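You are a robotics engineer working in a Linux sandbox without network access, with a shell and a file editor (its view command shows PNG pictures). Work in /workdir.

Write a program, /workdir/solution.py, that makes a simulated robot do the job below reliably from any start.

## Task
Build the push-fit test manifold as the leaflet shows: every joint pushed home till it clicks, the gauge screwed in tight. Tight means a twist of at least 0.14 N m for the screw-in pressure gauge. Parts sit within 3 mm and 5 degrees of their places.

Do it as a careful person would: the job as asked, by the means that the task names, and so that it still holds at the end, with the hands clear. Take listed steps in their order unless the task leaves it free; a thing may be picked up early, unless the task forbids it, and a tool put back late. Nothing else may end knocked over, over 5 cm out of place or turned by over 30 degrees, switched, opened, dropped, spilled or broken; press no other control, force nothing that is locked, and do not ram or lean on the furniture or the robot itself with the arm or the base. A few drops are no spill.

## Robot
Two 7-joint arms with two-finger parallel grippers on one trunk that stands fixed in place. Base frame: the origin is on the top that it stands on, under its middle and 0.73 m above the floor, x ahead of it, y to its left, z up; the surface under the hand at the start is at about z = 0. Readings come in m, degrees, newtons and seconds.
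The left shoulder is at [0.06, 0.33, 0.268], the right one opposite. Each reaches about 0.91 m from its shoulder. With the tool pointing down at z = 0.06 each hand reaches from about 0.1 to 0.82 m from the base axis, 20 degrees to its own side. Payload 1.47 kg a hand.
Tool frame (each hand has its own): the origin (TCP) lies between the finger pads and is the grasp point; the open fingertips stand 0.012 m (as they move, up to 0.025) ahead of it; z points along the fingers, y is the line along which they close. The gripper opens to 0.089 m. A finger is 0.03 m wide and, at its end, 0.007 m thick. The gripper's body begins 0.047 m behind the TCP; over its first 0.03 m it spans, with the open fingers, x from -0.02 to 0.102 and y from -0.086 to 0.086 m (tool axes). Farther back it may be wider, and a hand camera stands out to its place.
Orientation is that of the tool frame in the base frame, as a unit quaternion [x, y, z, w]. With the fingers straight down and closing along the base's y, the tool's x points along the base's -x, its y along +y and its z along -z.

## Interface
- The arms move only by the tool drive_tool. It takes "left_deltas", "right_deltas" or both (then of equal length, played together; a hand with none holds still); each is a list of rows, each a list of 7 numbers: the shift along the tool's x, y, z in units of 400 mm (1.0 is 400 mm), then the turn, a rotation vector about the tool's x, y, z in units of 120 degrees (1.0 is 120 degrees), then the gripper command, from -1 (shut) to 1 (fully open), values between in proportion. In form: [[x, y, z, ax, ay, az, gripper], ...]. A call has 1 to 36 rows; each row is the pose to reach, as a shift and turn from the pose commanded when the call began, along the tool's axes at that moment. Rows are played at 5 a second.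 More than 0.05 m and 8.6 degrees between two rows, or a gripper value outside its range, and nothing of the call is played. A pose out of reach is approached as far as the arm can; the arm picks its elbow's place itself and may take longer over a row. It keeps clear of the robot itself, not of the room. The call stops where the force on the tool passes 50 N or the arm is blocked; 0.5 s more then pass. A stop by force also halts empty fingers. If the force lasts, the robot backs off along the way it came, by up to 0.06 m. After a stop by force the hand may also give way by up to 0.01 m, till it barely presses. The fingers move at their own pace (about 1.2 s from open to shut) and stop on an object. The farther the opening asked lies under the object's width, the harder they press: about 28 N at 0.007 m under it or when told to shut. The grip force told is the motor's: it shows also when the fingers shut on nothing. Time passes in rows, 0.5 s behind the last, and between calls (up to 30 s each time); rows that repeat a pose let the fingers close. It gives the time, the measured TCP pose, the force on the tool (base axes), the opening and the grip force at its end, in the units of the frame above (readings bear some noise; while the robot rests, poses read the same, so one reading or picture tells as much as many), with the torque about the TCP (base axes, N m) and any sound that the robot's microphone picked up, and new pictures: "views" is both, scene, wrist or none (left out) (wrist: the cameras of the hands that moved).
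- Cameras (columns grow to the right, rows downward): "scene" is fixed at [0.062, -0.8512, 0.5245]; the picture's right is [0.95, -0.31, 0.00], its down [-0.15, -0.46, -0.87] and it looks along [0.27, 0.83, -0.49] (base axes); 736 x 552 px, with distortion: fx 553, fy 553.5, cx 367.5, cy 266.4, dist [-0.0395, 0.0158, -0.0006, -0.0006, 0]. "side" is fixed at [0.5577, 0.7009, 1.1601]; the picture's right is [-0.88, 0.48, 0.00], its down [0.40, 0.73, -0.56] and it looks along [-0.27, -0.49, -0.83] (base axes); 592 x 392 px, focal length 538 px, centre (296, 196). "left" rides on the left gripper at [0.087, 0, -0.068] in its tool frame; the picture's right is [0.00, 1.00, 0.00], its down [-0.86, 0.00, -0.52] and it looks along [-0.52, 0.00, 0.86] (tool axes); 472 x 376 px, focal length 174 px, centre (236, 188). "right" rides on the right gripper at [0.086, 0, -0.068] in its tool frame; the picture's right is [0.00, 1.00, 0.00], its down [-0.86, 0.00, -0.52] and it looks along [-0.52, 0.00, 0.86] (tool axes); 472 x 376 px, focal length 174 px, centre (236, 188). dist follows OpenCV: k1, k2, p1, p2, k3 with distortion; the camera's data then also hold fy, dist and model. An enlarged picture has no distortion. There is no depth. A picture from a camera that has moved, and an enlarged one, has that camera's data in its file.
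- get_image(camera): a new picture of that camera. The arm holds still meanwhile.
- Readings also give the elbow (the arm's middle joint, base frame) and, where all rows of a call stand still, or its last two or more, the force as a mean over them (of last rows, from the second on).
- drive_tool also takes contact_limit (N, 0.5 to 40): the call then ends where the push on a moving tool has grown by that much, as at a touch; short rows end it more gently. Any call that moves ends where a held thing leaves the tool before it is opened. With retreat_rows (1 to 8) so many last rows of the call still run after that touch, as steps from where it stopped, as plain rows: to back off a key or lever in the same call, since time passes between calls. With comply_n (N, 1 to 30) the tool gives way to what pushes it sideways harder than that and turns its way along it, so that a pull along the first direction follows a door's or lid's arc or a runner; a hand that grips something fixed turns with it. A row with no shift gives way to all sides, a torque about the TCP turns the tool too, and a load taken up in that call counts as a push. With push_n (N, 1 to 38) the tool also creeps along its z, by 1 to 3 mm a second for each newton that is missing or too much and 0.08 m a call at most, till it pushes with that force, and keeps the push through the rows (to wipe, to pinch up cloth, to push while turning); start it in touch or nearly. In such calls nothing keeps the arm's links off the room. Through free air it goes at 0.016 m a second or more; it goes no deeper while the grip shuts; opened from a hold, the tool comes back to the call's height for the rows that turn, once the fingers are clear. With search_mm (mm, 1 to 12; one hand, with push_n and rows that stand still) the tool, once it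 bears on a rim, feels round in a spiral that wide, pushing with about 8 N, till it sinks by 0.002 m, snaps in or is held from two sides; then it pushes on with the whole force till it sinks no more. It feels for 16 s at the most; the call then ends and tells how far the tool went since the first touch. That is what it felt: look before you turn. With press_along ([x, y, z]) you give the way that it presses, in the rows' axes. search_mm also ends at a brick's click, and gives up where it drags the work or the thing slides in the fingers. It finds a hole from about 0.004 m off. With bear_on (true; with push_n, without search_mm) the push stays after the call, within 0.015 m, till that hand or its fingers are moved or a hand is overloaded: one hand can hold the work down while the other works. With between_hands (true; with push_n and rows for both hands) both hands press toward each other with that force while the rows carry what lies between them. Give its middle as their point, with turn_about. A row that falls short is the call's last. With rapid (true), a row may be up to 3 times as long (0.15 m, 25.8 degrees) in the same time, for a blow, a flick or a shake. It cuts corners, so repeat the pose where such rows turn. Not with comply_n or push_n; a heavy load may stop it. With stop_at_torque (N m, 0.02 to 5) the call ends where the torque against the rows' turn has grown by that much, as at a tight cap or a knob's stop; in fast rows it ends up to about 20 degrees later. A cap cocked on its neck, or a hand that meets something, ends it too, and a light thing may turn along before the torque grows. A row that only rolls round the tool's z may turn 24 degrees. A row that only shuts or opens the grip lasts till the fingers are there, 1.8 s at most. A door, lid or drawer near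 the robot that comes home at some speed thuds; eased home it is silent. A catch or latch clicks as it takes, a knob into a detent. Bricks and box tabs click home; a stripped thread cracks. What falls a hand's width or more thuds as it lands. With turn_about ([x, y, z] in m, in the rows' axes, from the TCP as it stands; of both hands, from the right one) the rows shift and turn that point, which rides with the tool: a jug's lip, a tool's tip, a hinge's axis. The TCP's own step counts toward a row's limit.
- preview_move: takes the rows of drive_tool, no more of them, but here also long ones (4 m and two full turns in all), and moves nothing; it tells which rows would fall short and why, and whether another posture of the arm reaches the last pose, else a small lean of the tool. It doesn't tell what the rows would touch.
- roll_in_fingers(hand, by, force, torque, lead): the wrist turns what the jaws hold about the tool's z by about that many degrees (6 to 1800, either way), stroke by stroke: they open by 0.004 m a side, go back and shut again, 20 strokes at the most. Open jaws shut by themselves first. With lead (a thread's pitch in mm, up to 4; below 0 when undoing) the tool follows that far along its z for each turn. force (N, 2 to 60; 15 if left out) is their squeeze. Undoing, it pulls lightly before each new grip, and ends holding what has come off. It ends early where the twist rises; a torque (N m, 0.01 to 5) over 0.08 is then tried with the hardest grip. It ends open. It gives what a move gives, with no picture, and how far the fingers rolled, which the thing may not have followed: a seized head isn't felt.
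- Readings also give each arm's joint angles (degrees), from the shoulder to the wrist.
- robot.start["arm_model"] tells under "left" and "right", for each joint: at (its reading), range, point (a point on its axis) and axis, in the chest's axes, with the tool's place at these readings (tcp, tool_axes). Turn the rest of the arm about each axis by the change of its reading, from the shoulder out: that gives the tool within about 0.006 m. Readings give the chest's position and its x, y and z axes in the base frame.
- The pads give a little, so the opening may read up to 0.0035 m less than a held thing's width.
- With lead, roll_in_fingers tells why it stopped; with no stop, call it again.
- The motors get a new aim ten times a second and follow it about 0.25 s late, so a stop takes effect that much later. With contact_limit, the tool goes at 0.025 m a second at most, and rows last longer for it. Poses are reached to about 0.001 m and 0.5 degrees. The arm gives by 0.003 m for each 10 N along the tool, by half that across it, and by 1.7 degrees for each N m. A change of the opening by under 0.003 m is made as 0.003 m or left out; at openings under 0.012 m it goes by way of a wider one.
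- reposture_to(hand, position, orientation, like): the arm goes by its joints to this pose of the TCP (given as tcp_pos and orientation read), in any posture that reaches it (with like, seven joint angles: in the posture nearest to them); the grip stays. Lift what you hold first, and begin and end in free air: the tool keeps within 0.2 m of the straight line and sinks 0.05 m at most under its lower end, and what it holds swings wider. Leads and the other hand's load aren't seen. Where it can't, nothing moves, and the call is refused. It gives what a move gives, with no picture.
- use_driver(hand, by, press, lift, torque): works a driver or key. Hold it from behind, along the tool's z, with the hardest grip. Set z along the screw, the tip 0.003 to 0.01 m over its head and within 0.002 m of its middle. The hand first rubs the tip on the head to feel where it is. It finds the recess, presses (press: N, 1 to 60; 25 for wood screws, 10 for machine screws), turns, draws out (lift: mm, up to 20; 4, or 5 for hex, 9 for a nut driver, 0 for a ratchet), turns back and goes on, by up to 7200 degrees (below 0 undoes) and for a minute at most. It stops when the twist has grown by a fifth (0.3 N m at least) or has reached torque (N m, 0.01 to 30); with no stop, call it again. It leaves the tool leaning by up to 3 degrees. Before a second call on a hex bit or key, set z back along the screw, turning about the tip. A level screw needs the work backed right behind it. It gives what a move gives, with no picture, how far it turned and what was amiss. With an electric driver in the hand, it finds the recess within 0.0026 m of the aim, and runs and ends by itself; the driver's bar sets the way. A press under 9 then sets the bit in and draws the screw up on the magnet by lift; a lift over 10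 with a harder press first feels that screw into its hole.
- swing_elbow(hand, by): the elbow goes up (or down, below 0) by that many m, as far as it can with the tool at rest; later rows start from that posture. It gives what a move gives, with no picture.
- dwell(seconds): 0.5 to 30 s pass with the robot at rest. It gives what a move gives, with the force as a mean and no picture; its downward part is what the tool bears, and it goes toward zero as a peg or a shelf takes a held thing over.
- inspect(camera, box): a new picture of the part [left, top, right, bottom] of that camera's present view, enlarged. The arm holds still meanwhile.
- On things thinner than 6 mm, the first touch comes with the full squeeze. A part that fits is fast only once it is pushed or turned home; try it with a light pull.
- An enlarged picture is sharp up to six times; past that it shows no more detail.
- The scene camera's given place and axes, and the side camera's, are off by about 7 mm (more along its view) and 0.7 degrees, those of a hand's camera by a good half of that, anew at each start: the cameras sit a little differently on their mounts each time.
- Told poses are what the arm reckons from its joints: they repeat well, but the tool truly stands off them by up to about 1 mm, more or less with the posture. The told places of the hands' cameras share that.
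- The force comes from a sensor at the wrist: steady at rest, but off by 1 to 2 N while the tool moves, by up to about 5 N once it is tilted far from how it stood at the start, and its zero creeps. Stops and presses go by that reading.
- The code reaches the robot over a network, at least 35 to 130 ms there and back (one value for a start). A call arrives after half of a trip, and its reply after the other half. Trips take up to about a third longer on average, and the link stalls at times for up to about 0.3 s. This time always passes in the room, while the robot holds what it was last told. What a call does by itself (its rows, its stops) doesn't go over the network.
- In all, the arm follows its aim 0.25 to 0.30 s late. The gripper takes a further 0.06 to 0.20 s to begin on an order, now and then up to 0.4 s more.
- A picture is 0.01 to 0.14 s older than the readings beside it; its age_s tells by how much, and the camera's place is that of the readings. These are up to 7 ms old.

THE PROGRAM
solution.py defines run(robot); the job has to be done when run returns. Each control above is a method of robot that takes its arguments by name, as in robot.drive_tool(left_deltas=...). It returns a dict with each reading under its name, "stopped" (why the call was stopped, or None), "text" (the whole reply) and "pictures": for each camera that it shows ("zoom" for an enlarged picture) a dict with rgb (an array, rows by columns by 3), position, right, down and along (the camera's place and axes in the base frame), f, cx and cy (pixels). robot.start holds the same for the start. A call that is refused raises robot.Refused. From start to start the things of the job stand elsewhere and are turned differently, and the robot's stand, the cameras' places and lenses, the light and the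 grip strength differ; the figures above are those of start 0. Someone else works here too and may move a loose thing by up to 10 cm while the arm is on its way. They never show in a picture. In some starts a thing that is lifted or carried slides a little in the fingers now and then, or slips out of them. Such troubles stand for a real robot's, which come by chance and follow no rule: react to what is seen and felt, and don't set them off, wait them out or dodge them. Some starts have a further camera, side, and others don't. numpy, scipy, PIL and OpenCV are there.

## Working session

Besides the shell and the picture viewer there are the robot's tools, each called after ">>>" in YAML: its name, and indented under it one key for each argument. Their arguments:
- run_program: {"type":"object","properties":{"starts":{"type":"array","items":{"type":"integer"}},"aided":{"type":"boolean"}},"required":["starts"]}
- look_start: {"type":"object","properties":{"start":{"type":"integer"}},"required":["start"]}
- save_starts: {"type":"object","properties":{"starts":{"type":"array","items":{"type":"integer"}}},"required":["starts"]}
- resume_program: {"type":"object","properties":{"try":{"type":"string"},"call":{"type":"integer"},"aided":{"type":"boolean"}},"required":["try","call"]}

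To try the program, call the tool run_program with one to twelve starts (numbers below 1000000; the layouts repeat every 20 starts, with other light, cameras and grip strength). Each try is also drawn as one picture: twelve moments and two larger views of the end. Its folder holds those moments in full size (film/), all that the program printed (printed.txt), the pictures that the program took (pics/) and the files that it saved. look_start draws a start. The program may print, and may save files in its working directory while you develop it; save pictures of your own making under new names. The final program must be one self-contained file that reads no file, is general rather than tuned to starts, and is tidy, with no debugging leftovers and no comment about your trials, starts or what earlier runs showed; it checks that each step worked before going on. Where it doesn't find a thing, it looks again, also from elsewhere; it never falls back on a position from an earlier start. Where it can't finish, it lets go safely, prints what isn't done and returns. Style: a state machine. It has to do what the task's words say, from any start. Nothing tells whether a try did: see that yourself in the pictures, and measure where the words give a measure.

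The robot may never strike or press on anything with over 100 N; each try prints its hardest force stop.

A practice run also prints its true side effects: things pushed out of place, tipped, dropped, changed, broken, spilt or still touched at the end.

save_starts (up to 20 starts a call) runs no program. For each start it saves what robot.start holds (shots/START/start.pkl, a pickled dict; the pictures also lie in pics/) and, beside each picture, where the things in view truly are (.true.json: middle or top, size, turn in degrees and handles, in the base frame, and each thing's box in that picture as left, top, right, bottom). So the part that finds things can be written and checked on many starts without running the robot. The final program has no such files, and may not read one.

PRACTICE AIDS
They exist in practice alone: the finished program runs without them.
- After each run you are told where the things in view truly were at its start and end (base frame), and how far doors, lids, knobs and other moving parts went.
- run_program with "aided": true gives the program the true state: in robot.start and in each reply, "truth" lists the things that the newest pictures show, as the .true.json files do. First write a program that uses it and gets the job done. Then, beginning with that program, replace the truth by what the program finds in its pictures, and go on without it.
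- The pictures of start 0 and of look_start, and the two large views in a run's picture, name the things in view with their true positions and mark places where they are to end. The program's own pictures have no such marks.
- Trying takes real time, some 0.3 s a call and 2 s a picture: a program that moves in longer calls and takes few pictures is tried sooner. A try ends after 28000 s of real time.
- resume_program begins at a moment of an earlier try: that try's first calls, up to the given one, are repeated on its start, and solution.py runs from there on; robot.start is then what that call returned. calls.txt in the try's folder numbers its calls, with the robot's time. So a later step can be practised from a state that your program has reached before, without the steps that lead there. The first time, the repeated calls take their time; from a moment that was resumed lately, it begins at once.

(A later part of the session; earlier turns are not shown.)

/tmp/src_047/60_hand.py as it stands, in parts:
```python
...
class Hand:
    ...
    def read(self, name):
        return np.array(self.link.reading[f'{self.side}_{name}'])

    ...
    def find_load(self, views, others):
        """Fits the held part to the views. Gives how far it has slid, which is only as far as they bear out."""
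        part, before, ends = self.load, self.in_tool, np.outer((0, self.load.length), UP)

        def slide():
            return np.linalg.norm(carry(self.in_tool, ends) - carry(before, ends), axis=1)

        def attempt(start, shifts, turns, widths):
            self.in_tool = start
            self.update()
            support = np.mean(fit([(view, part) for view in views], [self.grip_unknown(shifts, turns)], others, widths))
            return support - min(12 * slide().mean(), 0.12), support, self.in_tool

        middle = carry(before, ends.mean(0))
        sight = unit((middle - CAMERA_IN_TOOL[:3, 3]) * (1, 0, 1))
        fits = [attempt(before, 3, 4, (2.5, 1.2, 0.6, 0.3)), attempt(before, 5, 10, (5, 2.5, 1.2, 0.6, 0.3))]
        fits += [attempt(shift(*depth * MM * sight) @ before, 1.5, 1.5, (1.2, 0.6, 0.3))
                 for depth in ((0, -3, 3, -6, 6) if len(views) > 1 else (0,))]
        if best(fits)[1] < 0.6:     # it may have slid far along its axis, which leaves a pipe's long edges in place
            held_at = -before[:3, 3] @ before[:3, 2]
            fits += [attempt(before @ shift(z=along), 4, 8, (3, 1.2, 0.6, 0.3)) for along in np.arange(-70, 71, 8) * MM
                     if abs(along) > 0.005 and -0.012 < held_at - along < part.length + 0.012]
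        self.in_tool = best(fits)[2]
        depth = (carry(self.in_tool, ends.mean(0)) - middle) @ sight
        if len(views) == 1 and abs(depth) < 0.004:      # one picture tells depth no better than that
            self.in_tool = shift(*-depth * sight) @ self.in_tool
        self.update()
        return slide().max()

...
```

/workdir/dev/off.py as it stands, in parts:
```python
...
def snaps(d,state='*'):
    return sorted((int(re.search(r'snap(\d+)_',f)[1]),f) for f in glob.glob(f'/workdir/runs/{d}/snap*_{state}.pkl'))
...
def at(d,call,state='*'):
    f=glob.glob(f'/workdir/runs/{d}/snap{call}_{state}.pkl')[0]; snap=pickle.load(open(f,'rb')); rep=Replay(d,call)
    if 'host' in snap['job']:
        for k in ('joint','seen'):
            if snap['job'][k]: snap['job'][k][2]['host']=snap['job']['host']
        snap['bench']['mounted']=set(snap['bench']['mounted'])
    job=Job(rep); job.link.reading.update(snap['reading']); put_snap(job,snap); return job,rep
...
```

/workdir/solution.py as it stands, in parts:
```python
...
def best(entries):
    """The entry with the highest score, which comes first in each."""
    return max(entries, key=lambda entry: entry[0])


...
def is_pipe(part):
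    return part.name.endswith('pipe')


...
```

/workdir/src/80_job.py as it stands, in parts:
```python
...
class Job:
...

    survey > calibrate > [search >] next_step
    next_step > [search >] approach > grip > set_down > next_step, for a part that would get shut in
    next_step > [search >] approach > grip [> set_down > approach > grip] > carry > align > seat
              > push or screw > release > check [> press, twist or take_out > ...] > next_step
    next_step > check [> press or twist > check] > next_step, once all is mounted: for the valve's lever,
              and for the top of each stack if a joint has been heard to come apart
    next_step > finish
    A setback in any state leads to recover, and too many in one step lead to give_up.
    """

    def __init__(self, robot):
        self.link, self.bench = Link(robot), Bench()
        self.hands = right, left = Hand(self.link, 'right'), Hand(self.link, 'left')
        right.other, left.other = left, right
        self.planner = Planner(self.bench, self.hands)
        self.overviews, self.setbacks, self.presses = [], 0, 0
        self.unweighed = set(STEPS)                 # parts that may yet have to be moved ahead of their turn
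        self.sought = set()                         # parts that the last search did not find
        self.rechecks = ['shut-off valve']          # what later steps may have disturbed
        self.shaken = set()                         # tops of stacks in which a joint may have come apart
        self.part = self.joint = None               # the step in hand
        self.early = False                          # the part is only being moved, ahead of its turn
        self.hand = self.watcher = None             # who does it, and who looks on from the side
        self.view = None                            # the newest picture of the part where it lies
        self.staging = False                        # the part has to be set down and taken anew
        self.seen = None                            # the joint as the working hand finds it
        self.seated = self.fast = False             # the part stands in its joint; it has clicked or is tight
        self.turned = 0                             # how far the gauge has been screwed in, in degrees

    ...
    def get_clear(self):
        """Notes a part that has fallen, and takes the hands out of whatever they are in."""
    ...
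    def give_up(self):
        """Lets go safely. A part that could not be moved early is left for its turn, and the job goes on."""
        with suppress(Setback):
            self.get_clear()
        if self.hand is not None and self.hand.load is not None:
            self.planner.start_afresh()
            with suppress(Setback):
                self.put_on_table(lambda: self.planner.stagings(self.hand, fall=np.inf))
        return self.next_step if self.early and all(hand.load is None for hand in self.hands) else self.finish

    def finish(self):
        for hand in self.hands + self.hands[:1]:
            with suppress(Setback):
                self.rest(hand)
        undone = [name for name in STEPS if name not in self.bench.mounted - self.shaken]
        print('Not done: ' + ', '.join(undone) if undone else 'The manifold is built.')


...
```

```bash
cd /workdir && python - <<'EOF'
import sys; sys.path.insert(0,'dev')
def sub(f,a,b):
    s=open(f).read(); assert s.count(a)==1,(f,a); open(f,'w').write(s.replace(a,b))
sub('src/60_hand.py',"        if best(fits)[1] < 0.6:     # it may have slid far along its axis, which leaves a pipe's long edges in place\n",
 "        if is_pipe(part) and best(fits)[1] < 0.6:   # a far slide along its axis leaves a pipe's long edges in place\n")
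sub('src/80_job.py','''        """Lets go safely. A part that could not be moved early is left for its turn, and the job goes on."""
        with suppress(Setback):
            self.get_clear()
        if self.hand is not None and self.hand.load is not None:
''','''        """Lets go safely. The job goes on if the part was only being moved early, or may yet be taken anew."""
        with suppress(Setback):
            self.get_clear()
        go_on = self.early
        if self.hand is not None and self.hand.load is not None:
            go_on = go_on or self.part.name not in self.laid_aside
            self.laid_aside.add(self.part.name)
''')
sub('src/80_job.py',"return self.next_step if self.early and all(","return self.next_step if go_on and all(")
sub('src/80_job.py',"        self.rechecks = ['shut-off valve'] ","        self.laid_aside = set()                     # parts that were given up once while they were held\n        self.rechecks = ['shut-off valve'] ")
sub('src/80_job.py',"and too many in one step lead to give_up.","and too many in one step lead to give_up > next_step or finish.")
EOF
python dev/build.py && diff /tmp/final_051.py solution.py; awk 'length>120' solution.py | wc -l; python -c "import ast;ast.parse(open('solution.py').read())"; cp solution.py /tmp/final_052.py; md5sum solution.py
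cat > dev/t105.py <<'EOF'
import sys; sys.path.insert(0,'/workdir/dev')
from off import *
c,_=snaps('048_start333','carry')[-1]
job,rep=at('048_start333',c,'carry')
def fake(plan): print('moves',len(plan())); job.hand.load=None
job.get_clear=lambda: None; job.put_on_table=fake; load=job.hand.load
print(job.part.name,job.give_up().__name__); job.hand.load=load; print(job.give_up().__name__)
EOF
timeout 40 python dev/t105.py
```

```text
1462c1462
<         if best(fits)[1] < 0.6:     # it may have slid far along its axis, which leaves a pipe's long edges in place
---
>         if is_pipe(part) and best(fits)[1] < 0.6:   # a far slide along its axis leaves a pipe's long edges in place
1997c1997
<     A setback in any state leads to recover, and too many in one step lead to give_up.
---
>     A setback in any state leads to recover, and too many in one step lead to give_up > next_step or finish.
2007a2008
>         self.laid_aside = set()                     # parts that were given up once while they were held
2535c2536
<         """Lets go safely. A part that could not be moved early is left for its turn, and the job goes on."""
---
>         """Lets go safely. The job goes on if the part was only being moved early, or may yet be taken anew."""
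2537a2539
>         go_on = self.early
2538a2541,2542
>             go_on = go_on or self.part.name not in self.laid_aside
>             self.laid_aside.add(self.part.name)
2542c2546
<         return self.next_step if self.early and all(hand.load is None for hand in self.hands) else self.finish
---
>         return self.next_step if go_on and all(hand.load is None for hand in self.hands) else self.finish
0
7fd4b84af8579effd165e50a00b4f624  solution.py
moves 198
stop end next_step
moves 198
finish
```

>>> run_program:
  starts: [368,354,355,358]
  aided: false

```text
start 368: the program ran to its end; ended at 820 s after 442 calls; force stops 0; side effects: none; picture: runs/052_start368/film.png
truly, at the start (base frame, m): red-taped copper pipe middle [0.345, 0.385, 0.07], turned -90.0 degrees; blue-taped copper pipe middle [0.345, 0.325, 0.043], turned -90.0 degrees; green-taped copper pipe middle [0.265, 0.385, 0.055], turned -90.0 degrees; push-fit gauge fitting middle [0.156, -0.04, 0.013], turned 113.0 degrees; screw-in pressure gauge middle [0.3, -0.264, 0.027], turned -30.0 degrees; push-fit relief valve middle [0.185, -0.248, 0.012], turned -18.0 degrees; push-fit shut-off valve middle [0.171, 0.049, 0.011], turned 140.0 degrees; yellow-taped copper pipe middle [0.384, 0.149, 0.008], turned -177.0 degrees; push-fit stop end middle [0.438, -0.185, 0.016], turned -174.0 degrees; leaflet middle [0.573, 0.047, 0.133], turned -88.0 degrees
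truly, at the end (base frame, m): red-taped copper pipe middle [0.265, 0.05, 0.117], turned -90.0 degrees; blue-taped copper pipe middle [0.265, 0.145, 0.09], turned -51.0 degrees; green-taped copper pipe middle [0.265, -0.045, 0.102], turned -31.0 degrees; push-fit gauge fitting middle [0.265, 0.05, 0.183], turned -44.0 degrees; screw-in pressure gauge middle [0.265, 0.05, 0.214], turned 52.0 degrees; push-fit relief valve middle [0.265, -0.045, 0.166], turned 67.0 degrees; push-fit shut-off valve middle [0.26, 0.145, 0.144], turned -89.0 degrees; yellow-taped copper pipe middle [0.265, 0.145, 0.191], turned 68.0 degrees; push-fit stop end middle [0.265, 0.145, 0.216], turned -156.0 degrees
The manifold is built.

start 354: the program ran to its end; ended at 787 s after 454 calls; force stops 0; side effects: none; picture: runs/052_start354/film.png
truly, at the start (base frame, m): red-taped copper pipe middle [0.345, 0.335, 0.07], turned -90.0 degrees; blue-taped copper pipe middle [0.345, 0.275, 0.043], turned -90.0 degrees; green-taped copper pipe middle [0.265, 0.335, 0.055], turned -90.0 degrees; push-fit gauge fitting middle [0.403, -0.191, 0.013], turned 74.0 degrees; screw-in pressure gauge middle [0.254, -0.412, 0.027], turned -128.0 degrees; push-fit relief valve middle [0.321, -0.514, 0.012], turned 57.0 degrees; push-fit shut-off valve middle [0.357, -0.131, 0.011], turned -107.0 degrees; yellow-taped copper pipe middle [0.185, 0.353, 0.008], turned -98.0 degrees; push-fit stop end middle [0.324, 0.061, 0.016], turned -121.0 degrees; leaflet middle [0.556, -0.05, 0.133], turned -85.0 degrees
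truly, at the end (base frame, m): red-taped copper pipe middle [0.265, 0.0, 0.117], turned -29.0 degrees; blue-taped copper pipe middle [0.265, 0.095, 0.09], turned -46.0 degrees; green-taped copper pipe middle [0.265, -0.095, 0.102], turned -28.0 degrees; push-fit gauge fitting middle [0.265, 0.0, 0.183], turned 49.0 degrees; screw-in pressure gauge middle [0.265, 0.0, 0.214], turned 136.0 degrees; push-fit relief valve middle [0.265, -0.095, 0.166], turned -22.0 degrees; push-fit shut-off valve middle [0.26, 0.095, 0.144], turned -90.0 degrees; yellow-taped copper pipe middle [0.266, 0.095, 0.191], turned 0.0 degrees; push-fit stop end middle [0.266, 0.095, 0.217], turned -113.0 degrees
The manifold is built.

start 355: the program ran to its end; ended at 915 s after 482 calls; force stops 0; side effects: none; picture: runs/052_start355/film.png
truly, at the start (base frame, m): red-taped copper pipe middle [0.395, 0.435, 0.07], turned -90.0 degrees; blue-taped copper pipe middle [0.395, 0.375, 0.043], turned -90.0 degrees; green-taped copper pipe middle [0.315, 0.435, 0.055], turned -90.0 degrees; push-fit gauge fitting middle [0.18, -0.236, 0.013], turned 171.0 degrees; screw-in pressure gauge middle [0.501, -0.239, 0.022], turned 14.0 degrees; push-fit relief valve middle [0.296, -0.24, 0.018], turned -92.0 degrees; push-fit shut-off valve middle [0.488, -0.313, 0.011], turned 123.0 degrees; yellow-taped copper pipe middle [0.428, 0.193, 0.008], turned -58.0 degrees; push-fit stop end middle [0.177, -0.298, 0.016], turned -110.0 degrees; leaflet middle [0.604, 0.022, 0.133], turned -92.0 degrees
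truly, at the end (base frame, m): red-taped copper pipe middle [0.315, 0.1, 0.117], turned 151.0 degrees; blue-taped copper pipe middle [0.315, 0.195, 0.09], turned -164.0 degrees; green-taped copper pipe middle [0.315, 0.005, 0.102], turned -90.0 degrees; push-fit gauge fitting middle [0.315, 0.1, 0.183], turned 45.0 degrees; screw-in pressure gauge middle [0.315, 0.1, 0.214], turned 109.0 degrees; push-fit relief valve middle [0.315, 0.005, 0.166], turned -128.0 degrees; push-fit shut-off valve middle [0.31, 0.195, 0.144], turned -90.0 degrees; yellow-taped copper pipe middle [0.316, 0.195, 0.191], turned 76.0 degrees; push-fit stop end middle [0.316, 0.195, 0.216], turned -141.0 degrees
grip: the fingers met something on their way down to the relief valve
The manifold is built.

start 358: the program ran to its end; ended at 775 s after 435 calls; force stops 0; side effects: none; picture: runs/052_start358/film.png
truly, at the start (base frame, m): red-taped copper pipe middle [0.295, 0.235, 0.07], turned -90.0 degrees; blue-taped copper pipe middle [0.295, 0.175, 0.043], turned -90.0 degrees; green-taped copper pipe middle [0.215, 0.235, 0.055], turned -90.0 degrees; push-fit gauge fitting middle [0.369, -0.27, 0.013], turned -91.0 degrees; screw-in pressure gauge middle [0.082, -0.089, 0.022], turned 165.0 degrees; push-fit relief valve middle [0.062, -0.479, 0.012], turned -153.0 degrees; push-fit shut-off valve middle [0.361, -0.096, 0.011], turned -51.0 degrees; yellow-taped copper pipe middle [0.348, 0.054, 0.008], turned -144.0 degrees; push-fit stop end middle [0.289, -0.403, 0.021], turned 37.0 degrees; leaflet middle [0.524, -0.1, 0.133], turned -90.0 degrees
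truly, at the end (base frame, m): red-taped copper pipe middle [0.215, -0.1, 0.117], turned -91.0 degrees; blue-taped copper pipe middle [0.215, -0.005, 0.09], turned -66.0 degrees; green-taped copper pipe middle [0.215, -0.195, 0.102], turned -65.0 degrees; push-fit gauge fitting middle [0.215, -0.1, 0.183], turned 105.0 degrees; screw-in pressure gauge middle [0.215, -0.1, 0.214], turned 166.0 degrees; push-fit relief valve middle [0.215, -0.195, 0.166], turned 22.0 degrees; push-fit shut-off valve middle [0.21, -0.005, 0.144], turned -90.0 degrees; yellow-taped copper pipe middle [0.215, -0.005, 0.191], turned -1.0 degrees; push-fit stop end middle [0.214, -0.005, 0.216], turned 125.0 degrees
The manifold is built.
```

View /workdir/runs/052_start368/film.png

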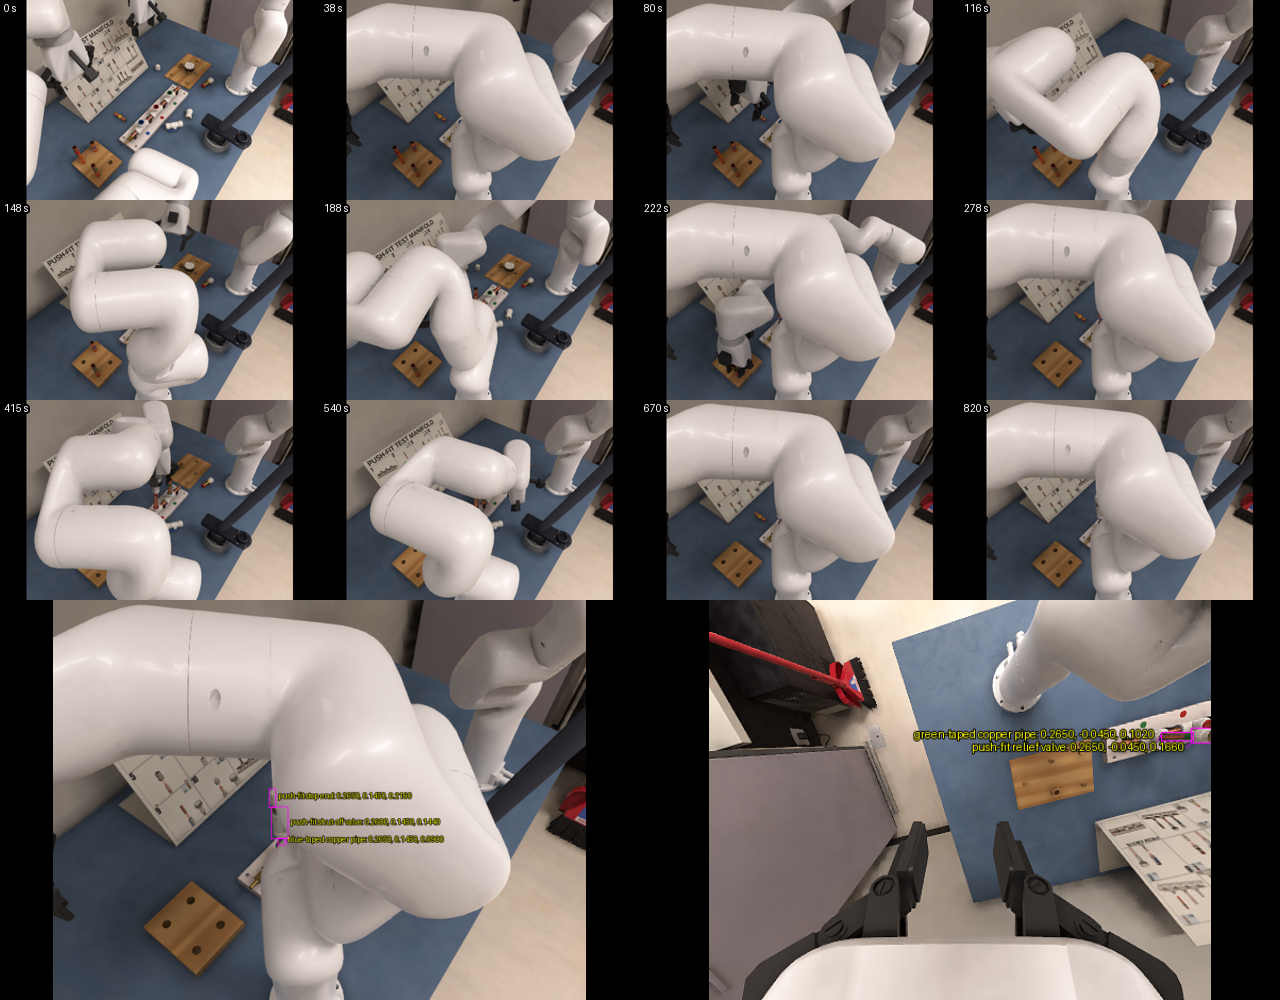

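```bash
cd /workdir && md5sum solution.py runs/052_start368/solution.py; grep -nE "open\(|pickle|imread|imwrite|truth|SNAP|np\.load|np\.save" solution.py; grep -nE "^(import|from) " solution.py; grep -n "print(" solution.py
```

```text
7fd4b84af8579effd165e50a00b4f624  solution.py
7fd4b84af8579effd165e50a00b4f624  runs/052_start368/solution.py
9:import itertools
10:from contextlib import contextmanager, suppress
11:from dataclasses import dataclass, field, replace
13:import cv2
14:import numpy as np
15:from scipy.spatial.transform import Rotation
2026:                print(f'{state.__name__}: {setback}')
2553:        print('Not done: ' + ', '.join(undone) if undone else 'The manifold is built.')
```

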